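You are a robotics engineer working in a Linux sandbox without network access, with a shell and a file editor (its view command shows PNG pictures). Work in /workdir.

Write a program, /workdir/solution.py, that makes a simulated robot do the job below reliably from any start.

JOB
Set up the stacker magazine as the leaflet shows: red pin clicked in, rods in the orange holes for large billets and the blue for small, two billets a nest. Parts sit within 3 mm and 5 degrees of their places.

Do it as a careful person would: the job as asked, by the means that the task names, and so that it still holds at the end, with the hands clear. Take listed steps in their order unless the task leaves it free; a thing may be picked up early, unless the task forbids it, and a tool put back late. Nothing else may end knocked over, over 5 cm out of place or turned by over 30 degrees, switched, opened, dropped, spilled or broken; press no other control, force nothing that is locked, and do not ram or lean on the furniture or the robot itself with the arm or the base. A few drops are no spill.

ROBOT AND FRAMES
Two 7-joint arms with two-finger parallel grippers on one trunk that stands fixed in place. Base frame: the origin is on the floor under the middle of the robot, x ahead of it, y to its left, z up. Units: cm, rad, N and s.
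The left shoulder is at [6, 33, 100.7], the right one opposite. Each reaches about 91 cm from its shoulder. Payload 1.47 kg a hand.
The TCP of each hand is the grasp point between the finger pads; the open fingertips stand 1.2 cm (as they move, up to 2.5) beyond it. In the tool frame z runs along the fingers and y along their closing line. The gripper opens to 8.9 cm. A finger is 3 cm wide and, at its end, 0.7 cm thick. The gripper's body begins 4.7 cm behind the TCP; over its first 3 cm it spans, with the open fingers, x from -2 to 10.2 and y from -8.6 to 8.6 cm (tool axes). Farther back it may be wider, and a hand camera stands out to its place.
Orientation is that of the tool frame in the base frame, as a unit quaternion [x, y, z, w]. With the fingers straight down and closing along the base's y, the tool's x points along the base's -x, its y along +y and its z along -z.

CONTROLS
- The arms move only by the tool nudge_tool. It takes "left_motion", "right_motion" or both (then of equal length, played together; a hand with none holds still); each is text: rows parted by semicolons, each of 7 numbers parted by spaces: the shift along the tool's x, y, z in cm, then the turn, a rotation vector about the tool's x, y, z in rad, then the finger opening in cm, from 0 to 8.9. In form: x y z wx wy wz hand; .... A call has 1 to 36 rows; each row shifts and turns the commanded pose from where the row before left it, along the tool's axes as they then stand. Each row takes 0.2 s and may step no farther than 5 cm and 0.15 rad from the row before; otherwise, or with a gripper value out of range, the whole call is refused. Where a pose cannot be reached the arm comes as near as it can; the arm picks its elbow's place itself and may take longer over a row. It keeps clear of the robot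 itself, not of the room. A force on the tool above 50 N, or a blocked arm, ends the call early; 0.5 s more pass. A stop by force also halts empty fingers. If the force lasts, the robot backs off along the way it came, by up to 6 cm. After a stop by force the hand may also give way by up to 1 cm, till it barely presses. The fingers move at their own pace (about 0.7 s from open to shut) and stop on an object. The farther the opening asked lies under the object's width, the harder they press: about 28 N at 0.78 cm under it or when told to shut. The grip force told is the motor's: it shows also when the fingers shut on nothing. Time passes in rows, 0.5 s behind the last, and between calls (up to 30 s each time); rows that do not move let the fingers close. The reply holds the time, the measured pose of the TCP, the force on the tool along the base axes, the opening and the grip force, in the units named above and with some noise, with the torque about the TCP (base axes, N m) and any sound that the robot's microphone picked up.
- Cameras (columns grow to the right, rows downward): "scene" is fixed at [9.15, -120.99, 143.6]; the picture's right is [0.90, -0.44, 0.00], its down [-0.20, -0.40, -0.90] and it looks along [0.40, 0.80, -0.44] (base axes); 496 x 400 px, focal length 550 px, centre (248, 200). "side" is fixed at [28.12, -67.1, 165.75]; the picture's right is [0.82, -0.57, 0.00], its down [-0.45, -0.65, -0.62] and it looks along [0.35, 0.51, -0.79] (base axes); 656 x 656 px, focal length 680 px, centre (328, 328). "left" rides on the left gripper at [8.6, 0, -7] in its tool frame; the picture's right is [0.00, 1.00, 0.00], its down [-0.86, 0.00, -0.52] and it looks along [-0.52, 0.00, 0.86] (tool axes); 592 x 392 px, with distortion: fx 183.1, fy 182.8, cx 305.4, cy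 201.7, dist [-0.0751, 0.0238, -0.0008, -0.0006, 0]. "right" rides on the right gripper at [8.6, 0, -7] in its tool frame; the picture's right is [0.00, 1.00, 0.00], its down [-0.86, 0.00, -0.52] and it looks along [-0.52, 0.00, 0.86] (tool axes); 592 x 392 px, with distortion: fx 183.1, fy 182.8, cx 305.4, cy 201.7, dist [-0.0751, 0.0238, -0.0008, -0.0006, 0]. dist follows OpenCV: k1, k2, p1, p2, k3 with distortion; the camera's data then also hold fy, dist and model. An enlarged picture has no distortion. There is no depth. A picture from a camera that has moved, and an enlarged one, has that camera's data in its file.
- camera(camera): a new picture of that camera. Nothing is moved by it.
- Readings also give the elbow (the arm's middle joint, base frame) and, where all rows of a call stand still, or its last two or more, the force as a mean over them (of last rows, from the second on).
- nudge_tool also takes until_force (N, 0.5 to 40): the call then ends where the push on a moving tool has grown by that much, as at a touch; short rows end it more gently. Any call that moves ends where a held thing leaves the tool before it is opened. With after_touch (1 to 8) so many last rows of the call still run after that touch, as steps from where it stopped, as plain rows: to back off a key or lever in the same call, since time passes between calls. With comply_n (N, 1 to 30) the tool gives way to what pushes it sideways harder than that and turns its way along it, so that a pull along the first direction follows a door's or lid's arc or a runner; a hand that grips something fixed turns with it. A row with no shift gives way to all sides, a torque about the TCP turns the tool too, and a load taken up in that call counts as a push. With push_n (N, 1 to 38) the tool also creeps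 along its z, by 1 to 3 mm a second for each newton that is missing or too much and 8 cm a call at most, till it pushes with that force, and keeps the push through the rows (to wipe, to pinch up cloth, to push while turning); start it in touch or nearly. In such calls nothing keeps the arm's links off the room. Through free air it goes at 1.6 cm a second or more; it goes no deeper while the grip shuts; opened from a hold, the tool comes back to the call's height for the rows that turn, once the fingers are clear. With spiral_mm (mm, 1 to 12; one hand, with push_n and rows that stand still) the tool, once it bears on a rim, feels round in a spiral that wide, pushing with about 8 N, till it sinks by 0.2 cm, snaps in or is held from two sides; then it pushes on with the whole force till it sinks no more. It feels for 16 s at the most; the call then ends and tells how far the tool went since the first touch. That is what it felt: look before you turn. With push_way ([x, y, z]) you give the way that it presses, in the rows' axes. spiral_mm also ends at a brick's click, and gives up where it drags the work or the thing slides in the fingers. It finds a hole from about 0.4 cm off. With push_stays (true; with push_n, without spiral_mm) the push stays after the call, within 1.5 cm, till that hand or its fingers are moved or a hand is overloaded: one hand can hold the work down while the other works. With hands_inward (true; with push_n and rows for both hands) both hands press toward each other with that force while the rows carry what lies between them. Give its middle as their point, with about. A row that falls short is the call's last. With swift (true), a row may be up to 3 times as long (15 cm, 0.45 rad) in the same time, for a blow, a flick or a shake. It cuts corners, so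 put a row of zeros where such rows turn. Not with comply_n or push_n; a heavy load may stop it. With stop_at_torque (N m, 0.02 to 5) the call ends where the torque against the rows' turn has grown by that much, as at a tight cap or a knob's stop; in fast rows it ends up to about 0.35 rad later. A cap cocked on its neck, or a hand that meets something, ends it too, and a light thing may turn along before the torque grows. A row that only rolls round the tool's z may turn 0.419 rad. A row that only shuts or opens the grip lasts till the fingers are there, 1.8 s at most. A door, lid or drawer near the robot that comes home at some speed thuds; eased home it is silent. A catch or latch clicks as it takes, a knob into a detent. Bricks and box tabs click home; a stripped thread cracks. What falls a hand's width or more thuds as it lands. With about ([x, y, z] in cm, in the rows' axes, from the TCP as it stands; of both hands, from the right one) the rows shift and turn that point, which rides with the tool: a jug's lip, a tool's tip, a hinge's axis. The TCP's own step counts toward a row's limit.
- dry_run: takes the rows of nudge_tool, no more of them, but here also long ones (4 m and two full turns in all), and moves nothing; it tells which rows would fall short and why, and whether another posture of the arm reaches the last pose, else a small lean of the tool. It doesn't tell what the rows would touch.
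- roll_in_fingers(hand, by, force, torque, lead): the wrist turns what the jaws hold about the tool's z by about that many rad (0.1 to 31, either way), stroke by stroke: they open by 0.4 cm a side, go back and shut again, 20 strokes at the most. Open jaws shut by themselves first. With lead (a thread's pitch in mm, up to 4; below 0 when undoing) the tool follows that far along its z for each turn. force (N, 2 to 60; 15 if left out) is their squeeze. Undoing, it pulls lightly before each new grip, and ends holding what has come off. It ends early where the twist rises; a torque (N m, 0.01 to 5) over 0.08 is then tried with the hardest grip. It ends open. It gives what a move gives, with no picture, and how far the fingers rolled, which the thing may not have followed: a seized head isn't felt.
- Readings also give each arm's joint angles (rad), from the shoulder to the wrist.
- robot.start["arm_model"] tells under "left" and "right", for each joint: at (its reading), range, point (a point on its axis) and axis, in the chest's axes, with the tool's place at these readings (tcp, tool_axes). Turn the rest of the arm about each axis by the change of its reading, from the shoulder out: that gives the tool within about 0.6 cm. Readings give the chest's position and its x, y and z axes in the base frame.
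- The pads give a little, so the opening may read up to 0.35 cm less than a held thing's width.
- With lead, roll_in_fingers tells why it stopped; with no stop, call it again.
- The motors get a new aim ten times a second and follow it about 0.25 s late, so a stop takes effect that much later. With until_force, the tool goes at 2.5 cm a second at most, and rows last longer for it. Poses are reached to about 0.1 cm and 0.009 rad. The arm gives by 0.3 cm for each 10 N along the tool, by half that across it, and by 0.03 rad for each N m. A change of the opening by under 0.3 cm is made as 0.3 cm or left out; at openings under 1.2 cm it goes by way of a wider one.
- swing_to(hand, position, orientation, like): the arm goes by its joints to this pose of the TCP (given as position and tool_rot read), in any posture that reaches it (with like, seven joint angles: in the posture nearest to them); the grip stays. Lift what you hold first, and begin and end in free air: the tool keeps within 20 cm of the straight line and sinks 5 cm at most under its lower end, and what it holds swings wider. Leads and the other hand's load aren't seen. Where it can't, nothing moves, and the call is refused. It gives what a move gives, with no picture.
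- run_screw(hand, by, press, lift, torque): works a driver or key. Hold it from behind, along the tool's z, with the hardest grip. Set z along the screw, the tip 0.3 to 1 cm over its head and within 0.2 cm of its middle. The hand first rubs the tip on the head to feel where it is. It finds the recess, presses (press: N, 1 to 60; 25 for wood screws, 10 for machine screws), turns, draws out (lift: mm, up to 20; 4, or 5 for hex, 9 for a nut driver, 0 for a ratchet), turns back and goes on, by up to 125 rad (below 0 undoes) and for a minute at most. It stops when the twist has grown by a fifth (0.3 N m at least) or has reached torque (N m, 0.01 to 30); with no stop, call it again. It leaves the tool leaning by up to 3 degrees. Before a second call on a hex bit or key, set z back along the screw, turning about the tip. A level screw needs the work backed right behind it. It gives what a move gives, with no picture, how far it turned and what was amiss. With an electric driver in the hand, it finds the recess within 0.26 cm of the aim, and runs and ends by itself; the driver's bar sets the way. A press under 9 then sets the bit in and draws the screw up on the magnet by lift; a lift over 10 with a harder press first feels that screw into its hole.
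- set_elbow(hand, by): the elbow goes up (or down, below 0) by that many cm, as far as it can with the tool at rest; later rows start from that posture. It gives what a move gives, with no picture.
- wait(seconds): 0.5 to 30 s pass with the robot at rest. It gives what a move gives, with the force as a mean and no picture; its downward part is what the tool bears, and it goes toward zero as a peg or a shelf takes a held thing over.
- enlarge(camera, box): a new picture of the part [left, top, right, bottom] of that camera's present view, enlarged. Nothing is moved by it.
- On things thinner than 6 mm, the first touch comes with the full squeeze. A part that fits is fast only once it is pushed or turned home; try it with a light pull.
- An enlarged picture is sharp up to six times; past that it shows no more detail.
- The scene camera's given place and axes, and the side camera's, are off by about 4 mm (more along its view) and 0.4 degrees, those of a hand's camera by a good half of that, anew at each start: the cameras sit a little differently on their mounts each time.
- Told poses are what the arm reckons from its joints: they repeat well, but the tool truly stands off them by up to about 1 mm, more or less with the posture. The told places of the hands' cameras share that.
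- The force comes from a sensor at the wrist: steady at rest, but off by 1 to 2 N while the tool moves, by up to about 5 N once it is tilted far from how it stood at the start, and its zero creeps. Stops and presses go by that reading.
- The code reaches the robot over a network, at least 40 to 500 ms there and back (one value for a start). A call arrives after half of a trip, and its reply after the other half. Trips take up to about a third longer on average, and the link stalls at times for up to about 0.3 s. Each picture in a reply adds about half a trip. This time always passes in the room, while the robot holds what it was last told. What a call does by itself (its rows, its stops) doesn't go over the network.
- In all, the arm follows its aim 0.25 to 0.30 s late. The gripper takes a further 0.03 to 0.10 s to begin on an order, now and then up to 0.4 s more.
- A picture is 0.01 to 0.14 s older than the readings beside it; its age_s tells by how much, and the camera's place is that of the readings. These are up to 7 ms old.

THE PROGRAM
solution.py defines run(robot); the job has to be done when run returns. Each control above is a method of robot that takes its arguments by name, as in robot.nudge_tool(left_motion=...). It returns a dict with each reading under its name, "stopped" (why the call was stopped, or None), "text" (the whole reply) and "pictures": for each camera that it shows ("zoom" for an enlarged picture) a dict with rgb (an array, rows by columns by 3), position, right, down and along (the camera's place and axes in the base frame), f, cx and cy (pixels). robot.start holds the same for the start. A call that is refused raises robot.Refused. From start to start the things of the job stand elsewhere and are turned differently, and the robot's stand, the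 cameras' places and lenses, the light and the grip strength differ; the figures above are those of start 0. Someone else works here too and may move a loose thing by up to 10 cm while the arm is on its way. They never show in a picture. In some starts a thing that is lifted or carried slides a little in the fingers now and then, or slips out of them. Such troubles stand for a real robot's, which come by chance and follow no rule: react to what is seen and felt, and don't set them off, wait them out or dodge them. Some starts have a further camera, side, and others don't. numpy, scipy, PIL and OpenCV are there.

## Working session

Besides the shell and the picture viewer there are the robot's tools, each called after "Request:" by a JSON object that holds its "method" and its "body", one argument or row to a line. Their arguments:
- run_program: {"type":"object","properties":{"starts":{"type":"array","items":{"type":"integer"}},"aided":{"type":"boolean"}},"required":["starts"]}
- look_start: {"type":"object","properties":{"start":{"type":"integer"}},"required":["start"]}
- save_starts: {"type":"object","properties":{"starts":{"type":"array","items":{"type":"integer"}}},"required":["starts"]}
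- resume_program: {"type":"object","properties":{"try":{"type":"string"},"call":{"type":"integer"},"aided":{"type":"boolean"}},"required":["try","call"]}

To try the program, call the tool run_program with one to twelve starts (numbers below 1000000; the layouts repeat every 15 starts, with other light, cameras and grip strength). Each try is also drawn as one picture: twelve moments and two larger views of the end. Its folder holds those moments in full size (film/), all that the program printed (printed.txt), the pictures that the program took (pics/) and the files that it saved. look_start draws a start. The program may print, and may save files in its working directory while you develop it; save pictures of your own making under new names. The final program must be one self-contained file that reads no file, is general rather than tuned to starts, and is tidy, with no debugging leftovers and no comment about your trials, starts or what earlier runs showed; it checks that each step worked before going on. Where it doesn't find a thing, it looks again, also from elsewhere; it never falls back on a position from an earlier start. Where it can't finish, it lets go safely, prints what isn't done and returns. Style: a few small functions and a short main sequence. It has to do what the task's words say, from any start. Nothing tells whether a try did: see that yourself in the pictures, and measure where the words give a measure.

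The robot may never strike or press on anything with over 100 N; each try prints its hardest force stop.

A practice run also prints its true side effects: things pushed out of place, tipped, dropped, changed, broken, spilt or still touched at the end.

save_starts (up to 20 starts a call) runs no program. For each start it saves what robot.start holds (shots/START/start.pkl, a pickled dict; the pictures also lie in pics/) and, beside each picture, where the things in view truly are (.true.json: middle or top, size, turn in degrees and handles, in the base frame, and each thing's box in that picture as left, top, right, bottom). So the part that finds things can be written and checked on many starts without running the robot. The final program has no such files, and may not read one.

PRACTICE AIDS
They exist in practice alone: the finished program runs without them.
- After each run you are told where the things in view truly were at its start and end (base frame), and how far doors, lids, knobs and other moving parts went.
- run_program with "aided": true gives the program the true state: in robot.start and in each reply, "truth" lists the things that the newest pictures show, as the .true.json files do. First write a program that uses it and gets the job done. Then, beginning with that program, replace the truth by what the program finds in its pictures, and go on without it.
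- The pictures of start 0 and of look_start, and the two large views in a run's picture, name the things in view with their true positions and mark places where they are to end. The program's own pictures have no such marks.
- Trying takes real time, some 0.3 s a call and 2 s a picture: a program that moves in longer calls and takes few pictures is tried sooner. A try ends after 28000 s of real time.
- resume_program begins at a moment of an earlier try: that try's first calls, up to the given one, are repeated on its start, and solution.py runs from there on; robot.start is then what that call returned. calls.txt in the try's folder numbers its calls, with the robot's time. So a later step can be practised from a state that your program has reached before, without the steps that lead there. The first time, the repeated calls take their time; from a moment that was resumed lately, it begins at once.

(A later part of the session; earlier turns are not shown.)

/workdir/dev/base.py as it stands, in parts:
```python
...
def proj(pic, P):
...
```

View /workdir/tmp/a.png

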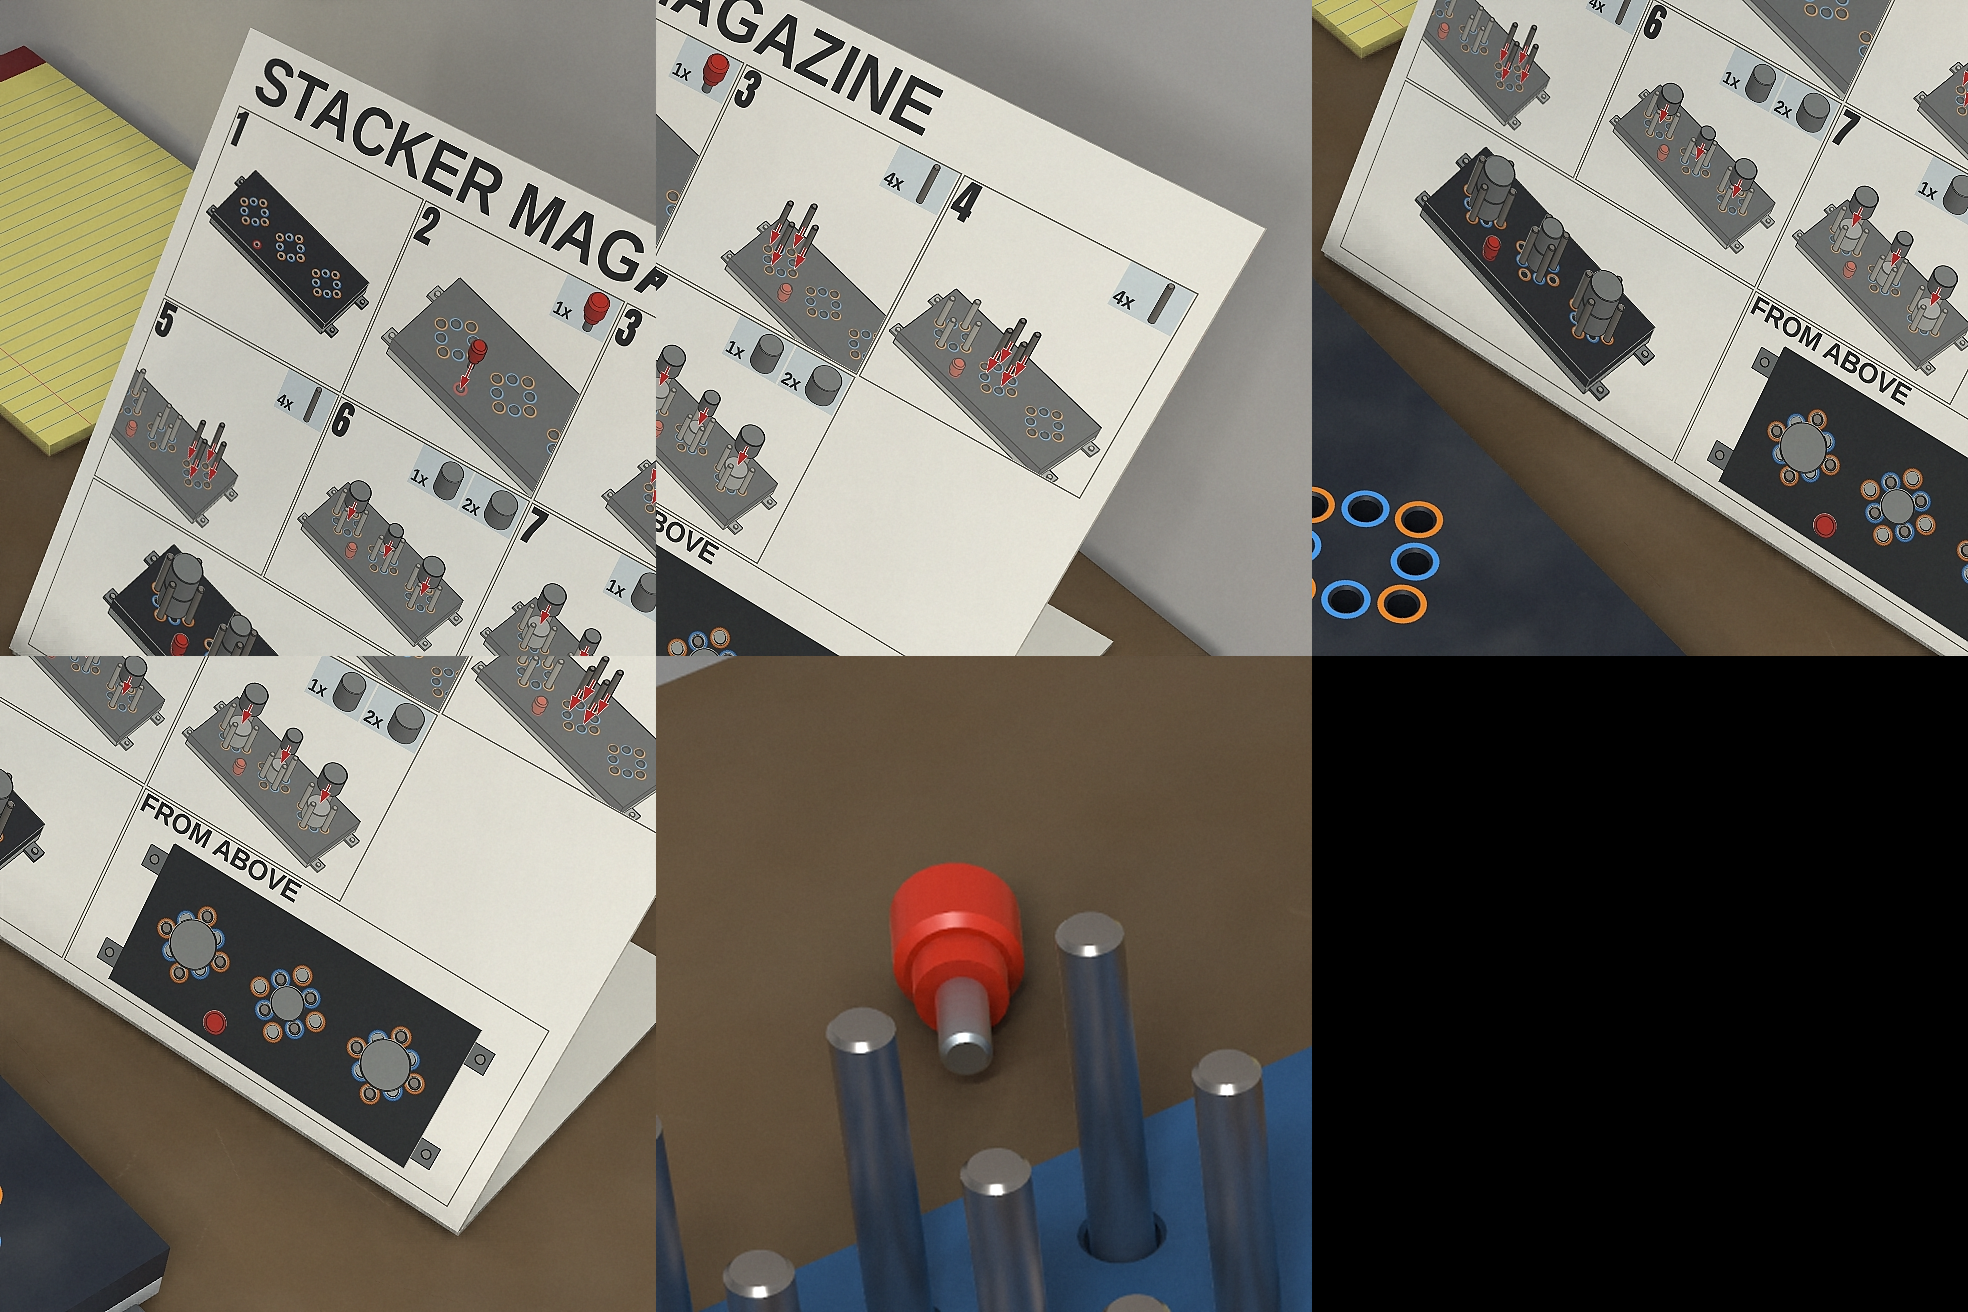

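View /workdir/tmp/b.png

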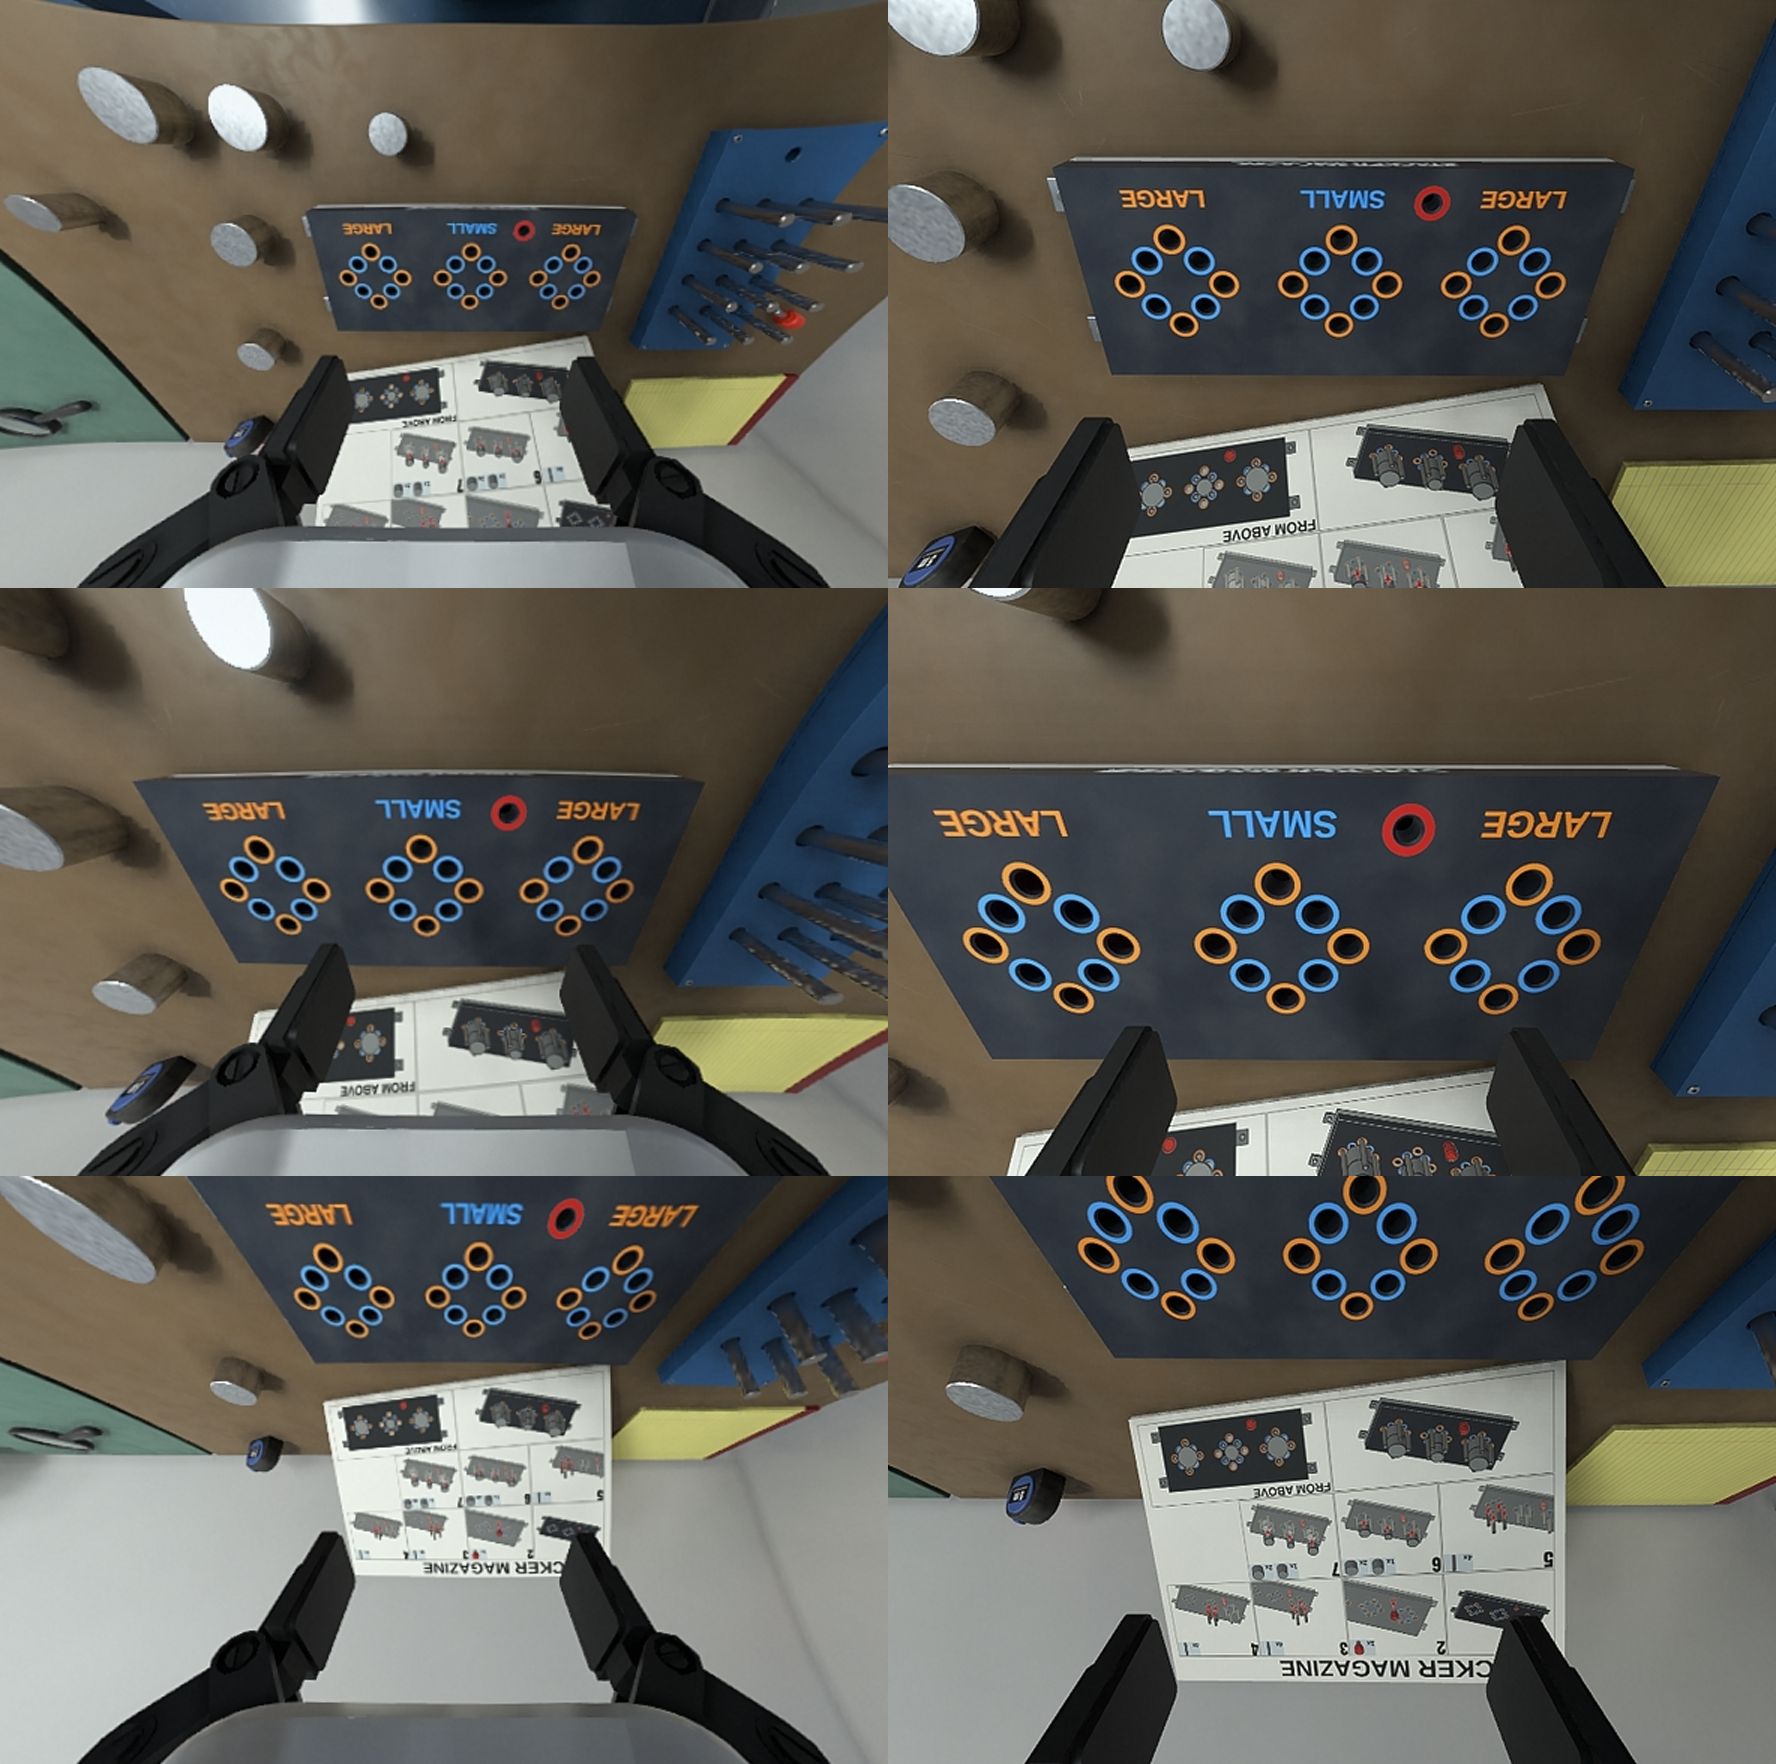

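View /workdir/tmp/c.png

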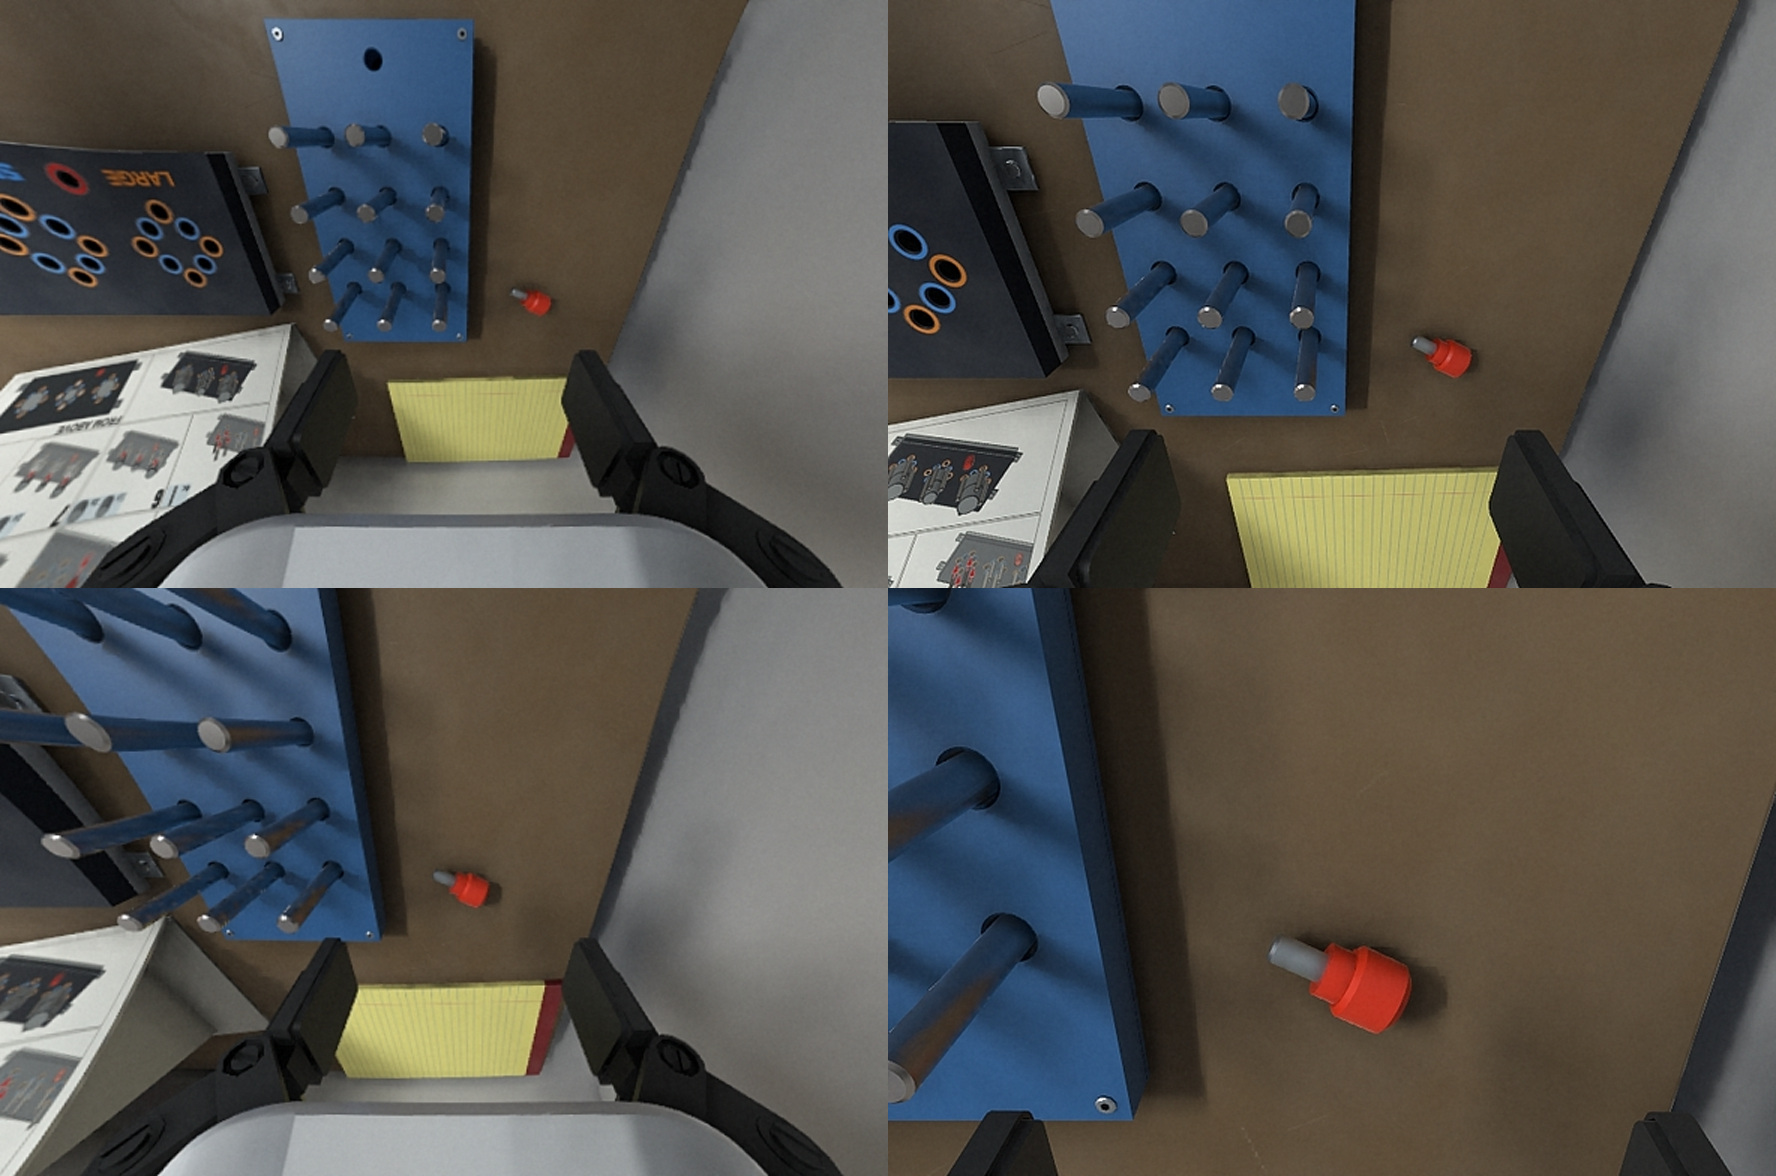

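```bash
cd /workdir; cat > dev/m1.py <<'EOF'
import sys; sys.path.insert(0,'dev')
from base import *
from scipy.optimize import least_squares
def ray(pic, uv):
    uv=np.asarray(uv,float)
    x=(uv[...,0]-pic['cx'])/pic['f']; y=(uv[...,1]-pic['cy'])/pic.get('fy',pic['f'])
    return x[...,None]*pic['right']+y[...,None]*pic['down']+pic['along']
def onz(pic,uv,z):
    d=ray(pic,uv); return pic['position']+d*((z-pic['position'][2])/d[...,2])[...,None]
def rings(pic):
    hsv=cv2.cvtColor(pic['rgb'],cv2.COLOR_RGB2HSV)
    m=((hsv[...,2]>125)&(hsv[...,1]>80)).astype(np.uint8)
    cs,h=cv2.findContours(m,cv2.RETR_CCOMP,cv2.CHAIN_APPROX_NONE)
    out=[]
    for c,hh in zip(cs,h[0]):
        if hh[3]>=0 and cv2.contourArea(c)>50:
            P=onz(pic,c[:,0,:],77.0)[:,:2]
            A=np.c_[2*P,np.ones(len(P))]; s=np.linalg.lstsq(A,(P**2).sum(1),rcond=None)[0]
            r=np.sqrt(s[2]+s[0]**2+s[1]**2)
            if np.std(np.linalg.norm(P-s[:2],axis=1))<0.05: out.append((proj(pic,[s[0],s[1],77.0]),r,s[:2]))
    return out
pics=[pickle.load(open(f'runs/002_start0/{n}.pkl','rb')) for n in ['r1z','r2z','r3z']]
R=[rings(p) for p in pics]
print([len(r) for r in R])
for uv,r,c in sorted(R[1],key=lambda t:t[2][1]):
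    obs=[(pics[1],uv)]
    for k in (0,2):
        b=min(R[k],key=lambda t:np.linalg.norm(t[2]-c))
        if np.linalg.norm(b[2]-c)<0.8: obs.append((pics[k],b[0]))
    f=lambda X:np.concatenate([proj(p,X)-u for p,u in obs])
    s=least_squares(f,[*c,77])
    print(len(obs),s.x.round(2),round(r,2),np.abs(s.fun).max().round(2))
EOF
python3 dev/m1.py
```

```text
[25, 25, 21]
3 [ 72.02 -23.44  77.29] 0.81 1.22
3 [ 73.83 -21.87  77.31] 0.81 1.22
3 [ 70.23 -21.89  77.26] 0.8 1.35
3 [ 75.35 -20.07  77.33] 0.82 1.27
2 [ 68.66 -19.98  77.49] 0.81 0.05
3 [ 73.84 -18.26  77.29] 0.81 1.22
3 [ 70.27 -18.31  77.21] 0.8 1.32
3 [ 72.05 -16.76  77.25] 0.81 1.33
3 [ 72.11 -11.85  77.16] 0.81 1.29
3 [ 73.95 -10.29  77.15] 0.82 1.21
3 [ 70.36 -10.3   77.04] 0.81 1.15
3 [75.52 -8.48 77.14] 0.82 1.11
2 [68.64 -8.45 77.56] 0.82 0.14
3 [74.05 -6.64 77.02] 0.82 1.07
3 [70.46 -6.62 76.87] 0.81 1.05
3 [72.32 -5.05 76.84] 0.82 0.94
2 [66.11 -2.75 77.75] 0.75 0.04
3 [72.54  0.11 76.51] 0.82 0.9
3 [74.41  1.69 76.55] 0.82 0.96
3 [70.78  1.8  76.3 ] 0.82 0.93
2 [68.77  3.18 77.3 ] 0.82 0.12
3 [75.85  3.48 76.74] 0.83 1.2
3 [70.74  5.56 76.38] 0.83 0.97
3 [74.4   5.44 76.57] 0.83 1.06
3 [72.49  7.03 76.59] 0.84 1.14
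```

```bash
cd /workdir; cat > dev/base.py <<'EOF'
import math, pickle, time
import numpy as np, cv2
from scipy.spatial.transform import Rotation as Rot
np.set_printoptions(precision=3, suppress=True, linewidth=170)
D = math.pi / 180
def frame(yaw, tilt):
    c, s, a, b = math.cos(yaw), math.sin(yaw), math.cos(tilt), math.sin(tilt)
    return np.array([[c * a, s, c * b], [s * a, -c, s * b], [b, 0, -a]])

class Arm:
    def __init__(s, robot, side):
        s.robot, s.side = robot, side
        s.read(robot.start)
        s.open = 8.9
        y = s.R[:, 1]; s.yaw = math.atan2(y[0], -y[1]); s.tilt = math.atan2(s.R[2,0], -s.R[2,2])
        if abs(s.yaw) > 2.8: s.yaw = -math.pi if side == 'left' else math.pi
    def read(s, r):
        s.r = r
        if s.side + '_position' in r:
            s.p = np.array(r[s.side + '_position'], float)
            s.R = Rot.from_quat(r[s.side + '_tool_rot']).as_matrix()
            s.q = np.array(r[s.side + '_joint angles']); s.F = np.array(r[s.side + '_contact_force'])
            s.w = r[s.side + '_width']
        return r
    def show(s, tag=''):
        y = s.R[:, 1]
        print(tag, s.side, 't', s.r['t'], s.p, 'yaw %.2f tilt %.2f roll %.2f' % (math.atan2(y[0], -y[1]) / D, math.atan2(s.R[2,0], -s.R[2,2]) / D, y[2] / D), 'q', s.q.round(2), 'el', s.r[s.side+'_elbow'], 'F', s.F, 'w', s.w, s.r[s.side+'_grip_force'], s.r['stopped'], [l for l in s.r['text'].split('\n') if not l.startswith(('left_', 'right_', 'chest', 't:', 'left joints', 'right joints'))])
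    def rows(s, p, yaw, tilt, step=4.0, turn=0.12):
        n = max(1, math.ceil(np.linalg.norm(p - s.p) / step), math.ceil(math.hypot(yaw - s.yaw, tilt - s.tilt) / turn))
        out = []; R = s.R
        for i in range(1, n + 1):
            Ri = frame(s.yaw + (yaw - s.yaw) * i / n, s.tilt + (tilt - s.tilt) * i / n)
            out.append([*(R.T @ (p - s.p) / n), *Rot.from_matrix(R.T @ Ri).as_rotvec(), s.open]); R = Ri
        return out
    def send(s, rows, **kw):
        text = '; '.join(' '.join(f'{v:.5f}' for v in r) for r in rows)
        return s.read(s.robot.nudge_tool(**{s.side + '_motion': text}, **kw))
    def go(s, p, yaw=None, tilt=None, w=None, step=4.0, still=0, **kw):
        if w is not None: s.open = w
        yaw = s.yaw if yaw is None else yaw; tilt = s.tilt if tilt is None else tilt
        rows = s.rows(np.array(p, float), yaw, tilt, step) + [[0] * 6 + [s.open]] * still
        for i in range(0, len(rows), 36):
            r = s.send(rows[i:i + 36], **kw)
        s.yaw, s.tilt = yaw, tilt
        return r
    def grip(s, w):
        s.open = w
        return s.send([[0] * 6 + [w]])
    def zoom(s, name, box):
        pic = s.robot.enlarge(camera=s.side, box=box)['pictures']['zoom']
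        keep(name, pic); return pic

def keep(name, pic):
    pickle.dump(pic, open(name + '.pkl', 'wb'))
    cv2.imwrite(name + '.png', pic['rgb'][..., ::-1])
def proj(pic, P):
    d = np.asarray(P, float) - pic['position']
    x, y, z = d @ pic['right'], d @ pic['down'], d @ pic['along']
    x, y = x / z, y / z
    if 'dist' in pic:
        k1, k2, p1, p2, k3 = pic['dist']; r2 = x * x + y * y
        g = 1 + k1 * r2 + k2 * r2 * r2
        x, y = x * g + 2 * p1 * x * y + p2 * (r2 + 2 * x * x), y * g + p1 * (r2 + 2 * y * y) + 2 * p2 * x * y
    return np.stack([pic['cx'] + pic['f'] * x, pic['cy'] + pic.get('fy', pic['f']) * y], -1)
def ray(pic, uv):
    uv=np.asarray(uv,float)
    x=(uv[...,0]-pic['cx'])/pic['f']; y=(uv[...,1]-pic['cy'])/pic.get('fy',pic['f'])
    return x[...,None]*pic['right']+y[...,None]*pic['down']+pic['along']
def onz(pic,uv,z):
    d=ray(pic,uv); return pic['position']+d*((z-pic['position'][2])/d[...,2])[...,None]
EOF
cat dev/base.py > solution.py; cat >> solution.py <<'EOF'
def run(robot):
    L, R = Arm(robot, 'left'), Arm(robot, 'right')
    B = [155, 100, 455, 300]
    R.go([55, -15, 100], 20*D, 0); R.show('turned')
    for i in range(2):
        R.send([[0]*6+[8.9]]); R.show('zero')
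    R.go([55, -15, 100]); R.show('again')
    R.go([55, -15, 100]); R.show('again')
    k = 0
    for p, yaw, tilt in [([66,-10,98],20,30), ([66,-10,88],20,30), ([66,-18,90],60,45), ([66,-4,90],-20,20), ([63,-10,90],0,55), ([66,-12,92],110,10), ([66,-10,92],170,-10)]:
        R.go(p, yaw*D, tilt*D, still=2); R.show('view')
        R.zoom(f'R{k}', B); k += 1
    R.go([66,-14,92],20*D,0, w=0); R.show()
    R.go([66.5,-14,83]); R.show()
    R.go([66.5,-14,77], until_force=3); R.show('touch plate shut')
    R.send([[0]*6+[0]]*3); R.show('rest')
    R.go([66.5,-14,88]); R.show()
    for w in (0, 1.2, 2.4, 3.6, 5.2, 7, 8.9):
        R.go([55,-8,80], w=w, still=2)
        R.go([55,-8,73], until_force=3); R.show(f'touch table {w}')
        R.go([55,-8,80])
    R.go([55,-15,95], 145.4*D, 0, w=8.9, still=2); R.show()
    for cam in ('side','scene'):
        pic = robot.start['pictures'][cam]
        u, v = proj(pic, R.p + [0,0,9]); h = pic['f'] * 22 / np.linalg.norm(R.p - pic['position'])
        keep('g1'+cam, robot.enlarge(camera=cam, box=[int(u-h), max(0,int(v-h)), int(u+h), int(v+h)])['pictures']['zoom'])
    R.go([55,-15,95], -26*D, 0, w=2.4, still=2); R.show()
    cam='scene'
    keep('g2'+cam, robot.enlarge(camera=cam, box=[int(u-h), max(0,int(v-h)), int(u+h), int(v+h)])['pictures']['zoom'])
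    R.go([55,-15,95], 64*D, 0, w=2.4, still=2); R.show()
    keep('g3'+cam, robot.enlarge(camera=cam, box=[int(u-h), max(0,int(v-h)), int(u+h), int(v+h)])['pictures']['zoom'])
    R.go([45,-40,105], 0, 20*D)
    L.go([55, 20, 100], -20*D, 0); L.show('turned')
    k = 0
    for p, yaw, tilt in [([66,-4,98],-30,30), ([66,-6,88],-30,30), ([66,2,90],-70,45), ([66,-6,90],0,35), ([66,0,92],-120,10), ([68,24,98],0,30), ([68,24,90],0,30), ([66,28,92],-60,30), ([74,38,84],0,30), ([72,38,80],0,45), ([74,36,82],-40,25)]:
        L.go(p, yaw*D, tilt*D, still=2); L.show('view')
        L.zoom(f'L{k}', B); k += 1
EOF
```

```text
(no output)
```

Request:
{"method": "run_program", "body": {
  "starts": [0]
}}

```text
start 0: the program ran to its end; ended at 138 s after 76 calls; force stops 0; side effects: none; picture: runs/003_start0/film.png
truly, at the start (base frame, cm): guide rod middle [63.1, 28.6, 78.9], turned -90.0 degrees; guide rod middle [63.1, 24.0, 78.9], turned -90.0 degrees; guide rod middle [63.1, 19.4, 78.9], turned -90.0 degrees; guide rod middle [67.7, 28.6, 78.9], turned -90.0 degrees; guide rod middle [67.7, 24.0, 78.9], turned -90.0 degrees; guide rod middle [67.7, 19.4, 78.9], turned -90.0 degrees; guide rod middle [72.3, 28.6, 78.9], turned -90.0 degrees; guide rod middle [72.3, 24.0, 78.9], turned -90.0 degrees; guide rod middle [72.3, 19.4, 78.9], turned -90.0 degrees; guide rod middle [76.9, 28.6, 78.9], turned -90.0 degrees; guide rod middle [76.9, 24.0, 78.9], turned -90.0 degrees; guide rod middle [76.9, 19.4, 78.9], turned -90.0 degrees; large billet middle [67.5, -35.6, 76.0], turned -75.0 degrees; small billet middle [64.2, -55.1, 76.0], turned -129.0 degrees; large billet middle [84.5, -39.7, 76.0], turned -73.0 degrees; large billet middle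 [54.8, -40.1, 76.0], turned 82.0 degrees
truly, at the end (base frame, cm): guide rod middle [63.1, 28.6, 78.9], turned -90.0 degrees; guide rod middle [63.1, 24.0, 78.9], turned -90.0 degrees; guide rod middle [63.1, 19.4, 78.9], turned -90.0 degrees; guide rod middle [67.7, 28.6, 78.9], turned -90.0 degrees; guide rod middle [67.7, 24.0, 78.9], turned -90.0 degrees; guide rod middle [67.7, 19.4, 78.9], turned -90.0 degrees; guide rod middle [72.3, 28.6, 78.9], turned -90.0 degrees; guide rod middle [72.3, 24.0, 78.9], turned -90.0 degrees; guide rod middle [72.3, 19.4, 78.9], turned -90.0 degrees; guide rod middle [76.9, 28.6, 78.9], turned -90.0 degrees; guide rod middle [76.9, 24.0, 78.9], turned -90.0 degrees; guide rod middle [76.9, 19.4, 78.9], turned -90.0 degrees; large billet middle [67.5, -35.6, 76.0], turned -75.0 degrees; small billet middle [64.2, -55.1, 76.0], turned -129.0 degrees; large billet middle [84.5, -39.7, 76.0], turned -73.0 degrees; large billet middle [54.8, -40.1, 76.0], turned 82.0 degrees
6 [ 55.04 -15.02  95.01] yaw -25.88 tilt 0.03 roll 0.11 q [-0.53  0.32  0.98  1.85 -0.29  1.13  1.01] el [18.5, -35.21, 127.62] F [ 0.  -0.5  0.2] w 2.37 0.0 None []
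 right t 94.8 [ 55.04 -15.03  94.99] yaw 63.91 tilt 0.22 roll -0.13 q [-0.74  0.51  1.3   1.84 -0.52  1.2  -0.4 ] el [20.81, -39.81, 125.58] F [ 0.1 -0.6  0.2] w 2.37 0.0 None []
turned left t 103.4 [ 55.05  19.98 100.06] yaw -19.92 tilt -0.15 roll -0.21 q [ 0.41  0.11 -0.16  1.81  0.01  1.22 -0.1 ] el [14.0, 30.41, 129.32] F [-0.4  0.   0.2] w 8.88 0.0 None []
view left t 105.9 [65.98 -3.99 98.04] yaw -30.12 tilt 30.24 roll -0.09 q [ 0.57  0.46 -0.02  1.6  -0.02  0.56  0.04] el [20.79, 23.59, 124.7] F [-0.3 -0.1  0.2] w 8.88 0.1 None []
view left t 107.9 [65.94 -6.03 88.02] yaw -30.09 tilt 29.75 roll -0.08 q [ 0.63  0.62 -0.06  1.64  0.    0.36  0.07] el [23.43, 20.61, 121.51] F [-0.3  0.   0.5] w 8.88 0.0 None []
view left t 110.7 [65.98  2.05 90.01] yaw -69.80 tilt 45.20 roll 0.03 q [-0.41  0.74  0.93  1.82  0.21  0.34 -1.18] el [27.9, 38.01, 120.21] F [-0.7  0.1  0.6] w 8.88 0.0 None []
view left t 114.3 [66.03 -6.02 89.95] yaw -0.18 tilt 34.69 roll 0.18 q [ 1.19  0.75 -0.7   1.59  0.13  0.46  0.65] el [17.6, 13.01, 119.39] F [-0.4 -0.1  0.2] w 8.88 0.2 None []
view left t 119.3 [65.97  0.03 92.02] yaw -119.88 tilt 9.77 roll 0.08 q [ 0.38  0.89  0.13  0.87  0.07  1.4  -1.64] el [29.92, 22.6, 115.2] F [-0.6  0.1  0.5] w 8.88 0.1 None []
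view left t 124.3 [67.96 23.99 97.96] yaw -0.06 tilt 30.27 roll 0.22 q [ 0.48  0.21 -0.34  1.96 -0.02  0.45  0.18] el [16.6, 29.41, 128.31] F [-0.1 -0.4  0.2] w 8.88 0.0 None []
view left t 126.1 [67.98 24.03 89.97] yaw -0.11 tilt 29.66 roll -0.03 q [ 0.49  0.35 -0.34  2.04  0.07  0.26  0.13] el [19.72, 27.71, 126.6] F [ 0.  -0.2  0.3] w 8.88 0.0 None []
view left t 129.3 [66.   28.01 92.05] yaw -59.72 tilt 30.12 roll -0.18 q [-0.25  0.34  0.23  1.86  0.56  0.77 -1.46] el [20.51, 35.5, 126.59] F [-0.5  0.   0.4] w 8.88 0.0 None []
view left t 132.5 [74.03 37.98 84.02] yaw -0.22 tilt 29.91 roll -0.06 q [ 0.11  0.61 -0.18  1.8   0.47  0.25 -0.44] el [26.9, 31.6, 121.82] F [-0.4  0.2  0.4] w 8.88 0.2 None []
view left t 134.5 [72.   37.98 79.96] yaw 0.26 tilt 45.03 roll -0.02 q [-0.41  0.73  0.47  2.01  0.51 -0.39 -0.72] el [28.1, 39.99, 119.39] F [-0.4 -0.3  0.4] w 8.88 0.0 None []
view left t 137.3 [73.96 36.05 81.99] yaw -39.86 tilt 25.11 roll -0.26 q [-0.39  0.73  0.35  1.61  0.18  0.55 -1.  ] el [28.12, 40.19, 119.31] F [-0.5  0.2  0.5] w 8.88 0.2 None []
```

```bash
cd /workdir; head -c 7000 runs/003_start0/printed.txt | cut -c1-230; cd runs/003_start0; python3 -c "
import cv2,numpy as np
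a=[cv2.resize(cv2.imread(f'{n}.png'),(490,490)) for n in ['g1side','g1scene','g2scene','g3scene']]
cv2.imwrite('/workdir/tmp/a.png',np.hstack(a))
a=[cv2.imread(f'{n}.png')[:392] for n in ['R1','R2','R4','L5','L6','L7','L8','L9','L10']]
cv2.imwrite('/workdir/tmp/b.png',np.vstack([np.hstack(a[i:i+3]) for i in (0,3,6)]))
"
```

```text
turned right t 5.5 [ 55.04 -14.98 100.02] yaw 20.04 tilt -0.36 roll 0.05 q [ 0.67  0.17 -0.35  1.75  0.06  1.24 -0.04] el [14.8, -28.29, 128.7] F [ 0.  -0.2  0.2] w 8.88 0.1 None []
zero right t 6.4 [ 55.02 -14.98 100.  ] yaw 20.15 tilt -0.23 roll -0.04 q [ 0.67  0.17 -0.35  1.75  0.06  1.24 -0.04] el [14.8, -28.29, 128.7] F [ 0.7 -0.3  0.3] w 8.88 0.1 None []
zero right t 7.3 [ 55.02 -14.98 100.  ] yaw 20.28 tilt -0.23 roll -0.04 q [ 0.67  0.17 -0.35  1.75  0.06  1.24 -0.04] el [14.8, -28.29, 128.7] F [ 0.7 -0.3  0.2] w 8.88 0.0 None []
again right t 8.2 [ 55.02 -14.97 100.  ] yaw 19.70 tilt 0.05 roll 0.36 q [ 0.68  0.16 -0.35  1.76  0.05  1.23 -0.03] el [14.7, -28.41, 128.8] F [-0.1 -0.5  0.4] w 8.88 0.0 None []
again right t 9.2 [ 54.98 -15.03 100.  ] yaw 19.81 tilt 0.17 roll -0.32 q [ 0.67  0.16 -0.35  1.76  0.06  1.23 -0.04] el [14.59, -28.47, 128.8] F [ 0.  -0.1  0.1] w 8.88 0.0 None []
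view right t 11.2 [65.93 -9.99 97.94] yaw 20.22 tilt 29.99 roll 0.17 q [ 0.72  0.27 -0.37  1.9   0.17  0.48 -0.1 ] el [16.72, -26.2, 127.6] F [-0.1 -0.3  0.2] w 8.88 0.1 None []
view right t 13.2 [66.04 -9.95 87.99] yaw 19.72 tilt 30.02 roll -0.20 q [ 0.63  0.42 -0.26  1.98  0.3   0.24 -0.2 ] el [20.31, -24.2, 125.3] F [-0.4 -0.8  0.2] w 8.88 0.0 None []
view right t 16.1 [ 66.06 -18.    90.02] yaw 60.17 tilt 45.11 roll 0.04 q [-0.38  0.41  0.55  1.97  0.94  0.52 -1.74] el [21.79, -36.31, 125.69] F [-0.4  0.1  0.2] w 8.88 0.0 None []
view right t 20.1 [65.88 -3.95 90.03] yaw -19.87 tilt 20.33 roll -0.05 q [ 1.    0.65 -0.61  1.55  0.12  0.8   0.8 ] el [20.02, -16.9, 121.39] F [ 0.1 -1.1  0.3] w 8.88 0.0 None []
view right t 22.8 [ 62.99 -10.07  90.01] yaw -0.10 tilt 54.41 roll 0.20 q [ 1.5   0.72 -1.17  2.29 -0.24 -0.31  1.  ] el [12.22, -12.6, 121.39] F [-0.1 -0.9 -0.3] w 8.88 0.0 None []
view right t 28.1 [ 66.05 -11.96  91.93] yaw 110.02 tilt 10.19 roll 0.15 q [-0.42  1.01  1.24  1.27 -0.78  1.4  -1.22] el [31.5, -38.99, 114.8] F [ 0.6 -0.5  0.1] w 8.88 0.0 None []
view right t 31.5 [65.99 -9.98 91.99] yaw 170.19 tilt -10.04 roll -0.18 q [-0.42  0.98  1.31  1.45 -1.1   1.35 -2.04] el [30.9, -38.49, 115.98] F [-0.1 -0.6 -0.2] w 8.88 0.0 None []
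 right t 37.0 [ 66.02 -14.1   92.05] yaw 19.81 tilt 0.23 roll 0.04 q [-0.33  0.83  1.01  1.33 -0.7   1.35  0.32] el [29.68, -36.49, 118.39] F [ 0.1 -0.3  0.3] w 0.0 20.6 None []
 right t 38.4 [ 66.41 -13.88  82.97] yaw 20.04 tilt -0.11 roll -0.02 q [-0.32  0.94  0.94  1.4  -0.78  1.19  0.37] el [31.63, -36.9, 115.4] F [ 0.2 -0.7  0.3] w 0.0 20.1 None []
touch plate shut right t 40.9 [ 66.48 -13.99  79.65] yaw 20.04 tilt -0.11 roll -0.02 q [-0.3   0.98  0.9   1.42 -0.81  1.13  0.38] el [32.19, -36.9, 114.19] F [-0.2 -0.4  0.8] w 0.0 19.7 stopped in row 2 (right hand): the force on
rest right t 42.2 [ 66.47 -13.97  79.65] yaw 20.04 tilt -0.11 roll -0.02 q [-0.3   0.98  0.9   1.42 -0.81  1.13  0.38] el [32.19, -36.9, 114.19] F [ 0.  -0.3  0.3] w 0.0 20.3 None []
 right t 43.5 [ 66.54 -14.05  87.91] yaw 20.04 tilt -0.11 roll -0.02 q [-0.31  0.87  0.95  1.36 -0.71  1.27  0.32] el [30.5, -36.29, 117.22] F [ 0.  -0.5  0. ] w 0.0 20.6 None []
touch table 0 right t 48.0 [55.06 -7.98 76.43] yaw 20.04 tilt -0.11 roll -0.02 q [-0.33  0.83  0.92  1.85 -0.84  0.91  0.65] el [29.89, -36.7, 118.11] F [-0.1 -0.7  1.1] w 0.0 20.3 stopped in row 2 (right hand): the force on the t
touch table 1.2 right t 52.7 [55.01 -7.95 76.53] yaw 20.04 tilt -0.23 roll -0.04 q [-0.32  0.82  0.91  1.85 -0.82  0.9   0.64] el [29.71, -36.39, 118.31] F [-0.1 -0.6  1.2] w 1.2 0.0 stopped in row 2 (right hand): the force on the
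touch table 2.4 right t 57.6 [54.96 -7.98 76.53] yaw 20.28 tilt 0.25 roll -0.07 q [-0.31  0.8   0.89  1.86 -0.81  0.88  0.63] el [29.49, -36.2, 118.71] F [-0.7 -0.6  1.4] w 2.4 0.3 stopped in row 2 (right hand): the force on the t
touch table 3.6 right t 62.4 [54.99 -8.   76.48] yaw 20.28 tilt 0.13 roll -0.09 q [-0.3   0.79  0.87  1.86 -0.79  0.87  0.62] el [29.4, -35.88, 118.81] F [-0.1 -0.9  1.2] w 3.6 0.0 stopped in row 2 (right hand): the force on the t
touch table 5.2 right t 67.4 [54.98 -8.1  76.26] yaw 20.28 tilt 0.00 roll 0.00 q [-0.28  0.79  0.86  1.86 -0.78  0.87  0.61] el [29.4, -35.71, 118.9] F [ 0.1 -0.4  1.4] w 5.19 0.3 stopped in row 2 (right hand): the force on the to
touch table 7 right t 72.3 [55.07 -7.92 75.85] yaw 19.81 tilt -0.11 roll -0.02 q [-0.26  0.79  0.83  1.86 -0.76  0.86  0.61] el [29.5, -35.2, 118.91] F [ 0.4 -0.5  0.8] w 6.99 0.2 stopped in row 2 (right hand): the force on the to
touch table 8.9 right t 77.8 [55.03 -8.06 75.22] yaw 19.92 tilt -0.11 roll -0.02 q [-0.24  0.78  0.8   1.86 -0.76  0.83  0.61] el [29.47, -34.89, 118.8] F [-0.5 -0.2  1.5] w 8.88 0.0 stopped in row 2 (right hand): the force on the
 right t 83.9 [ 55.06 -15.01 
```

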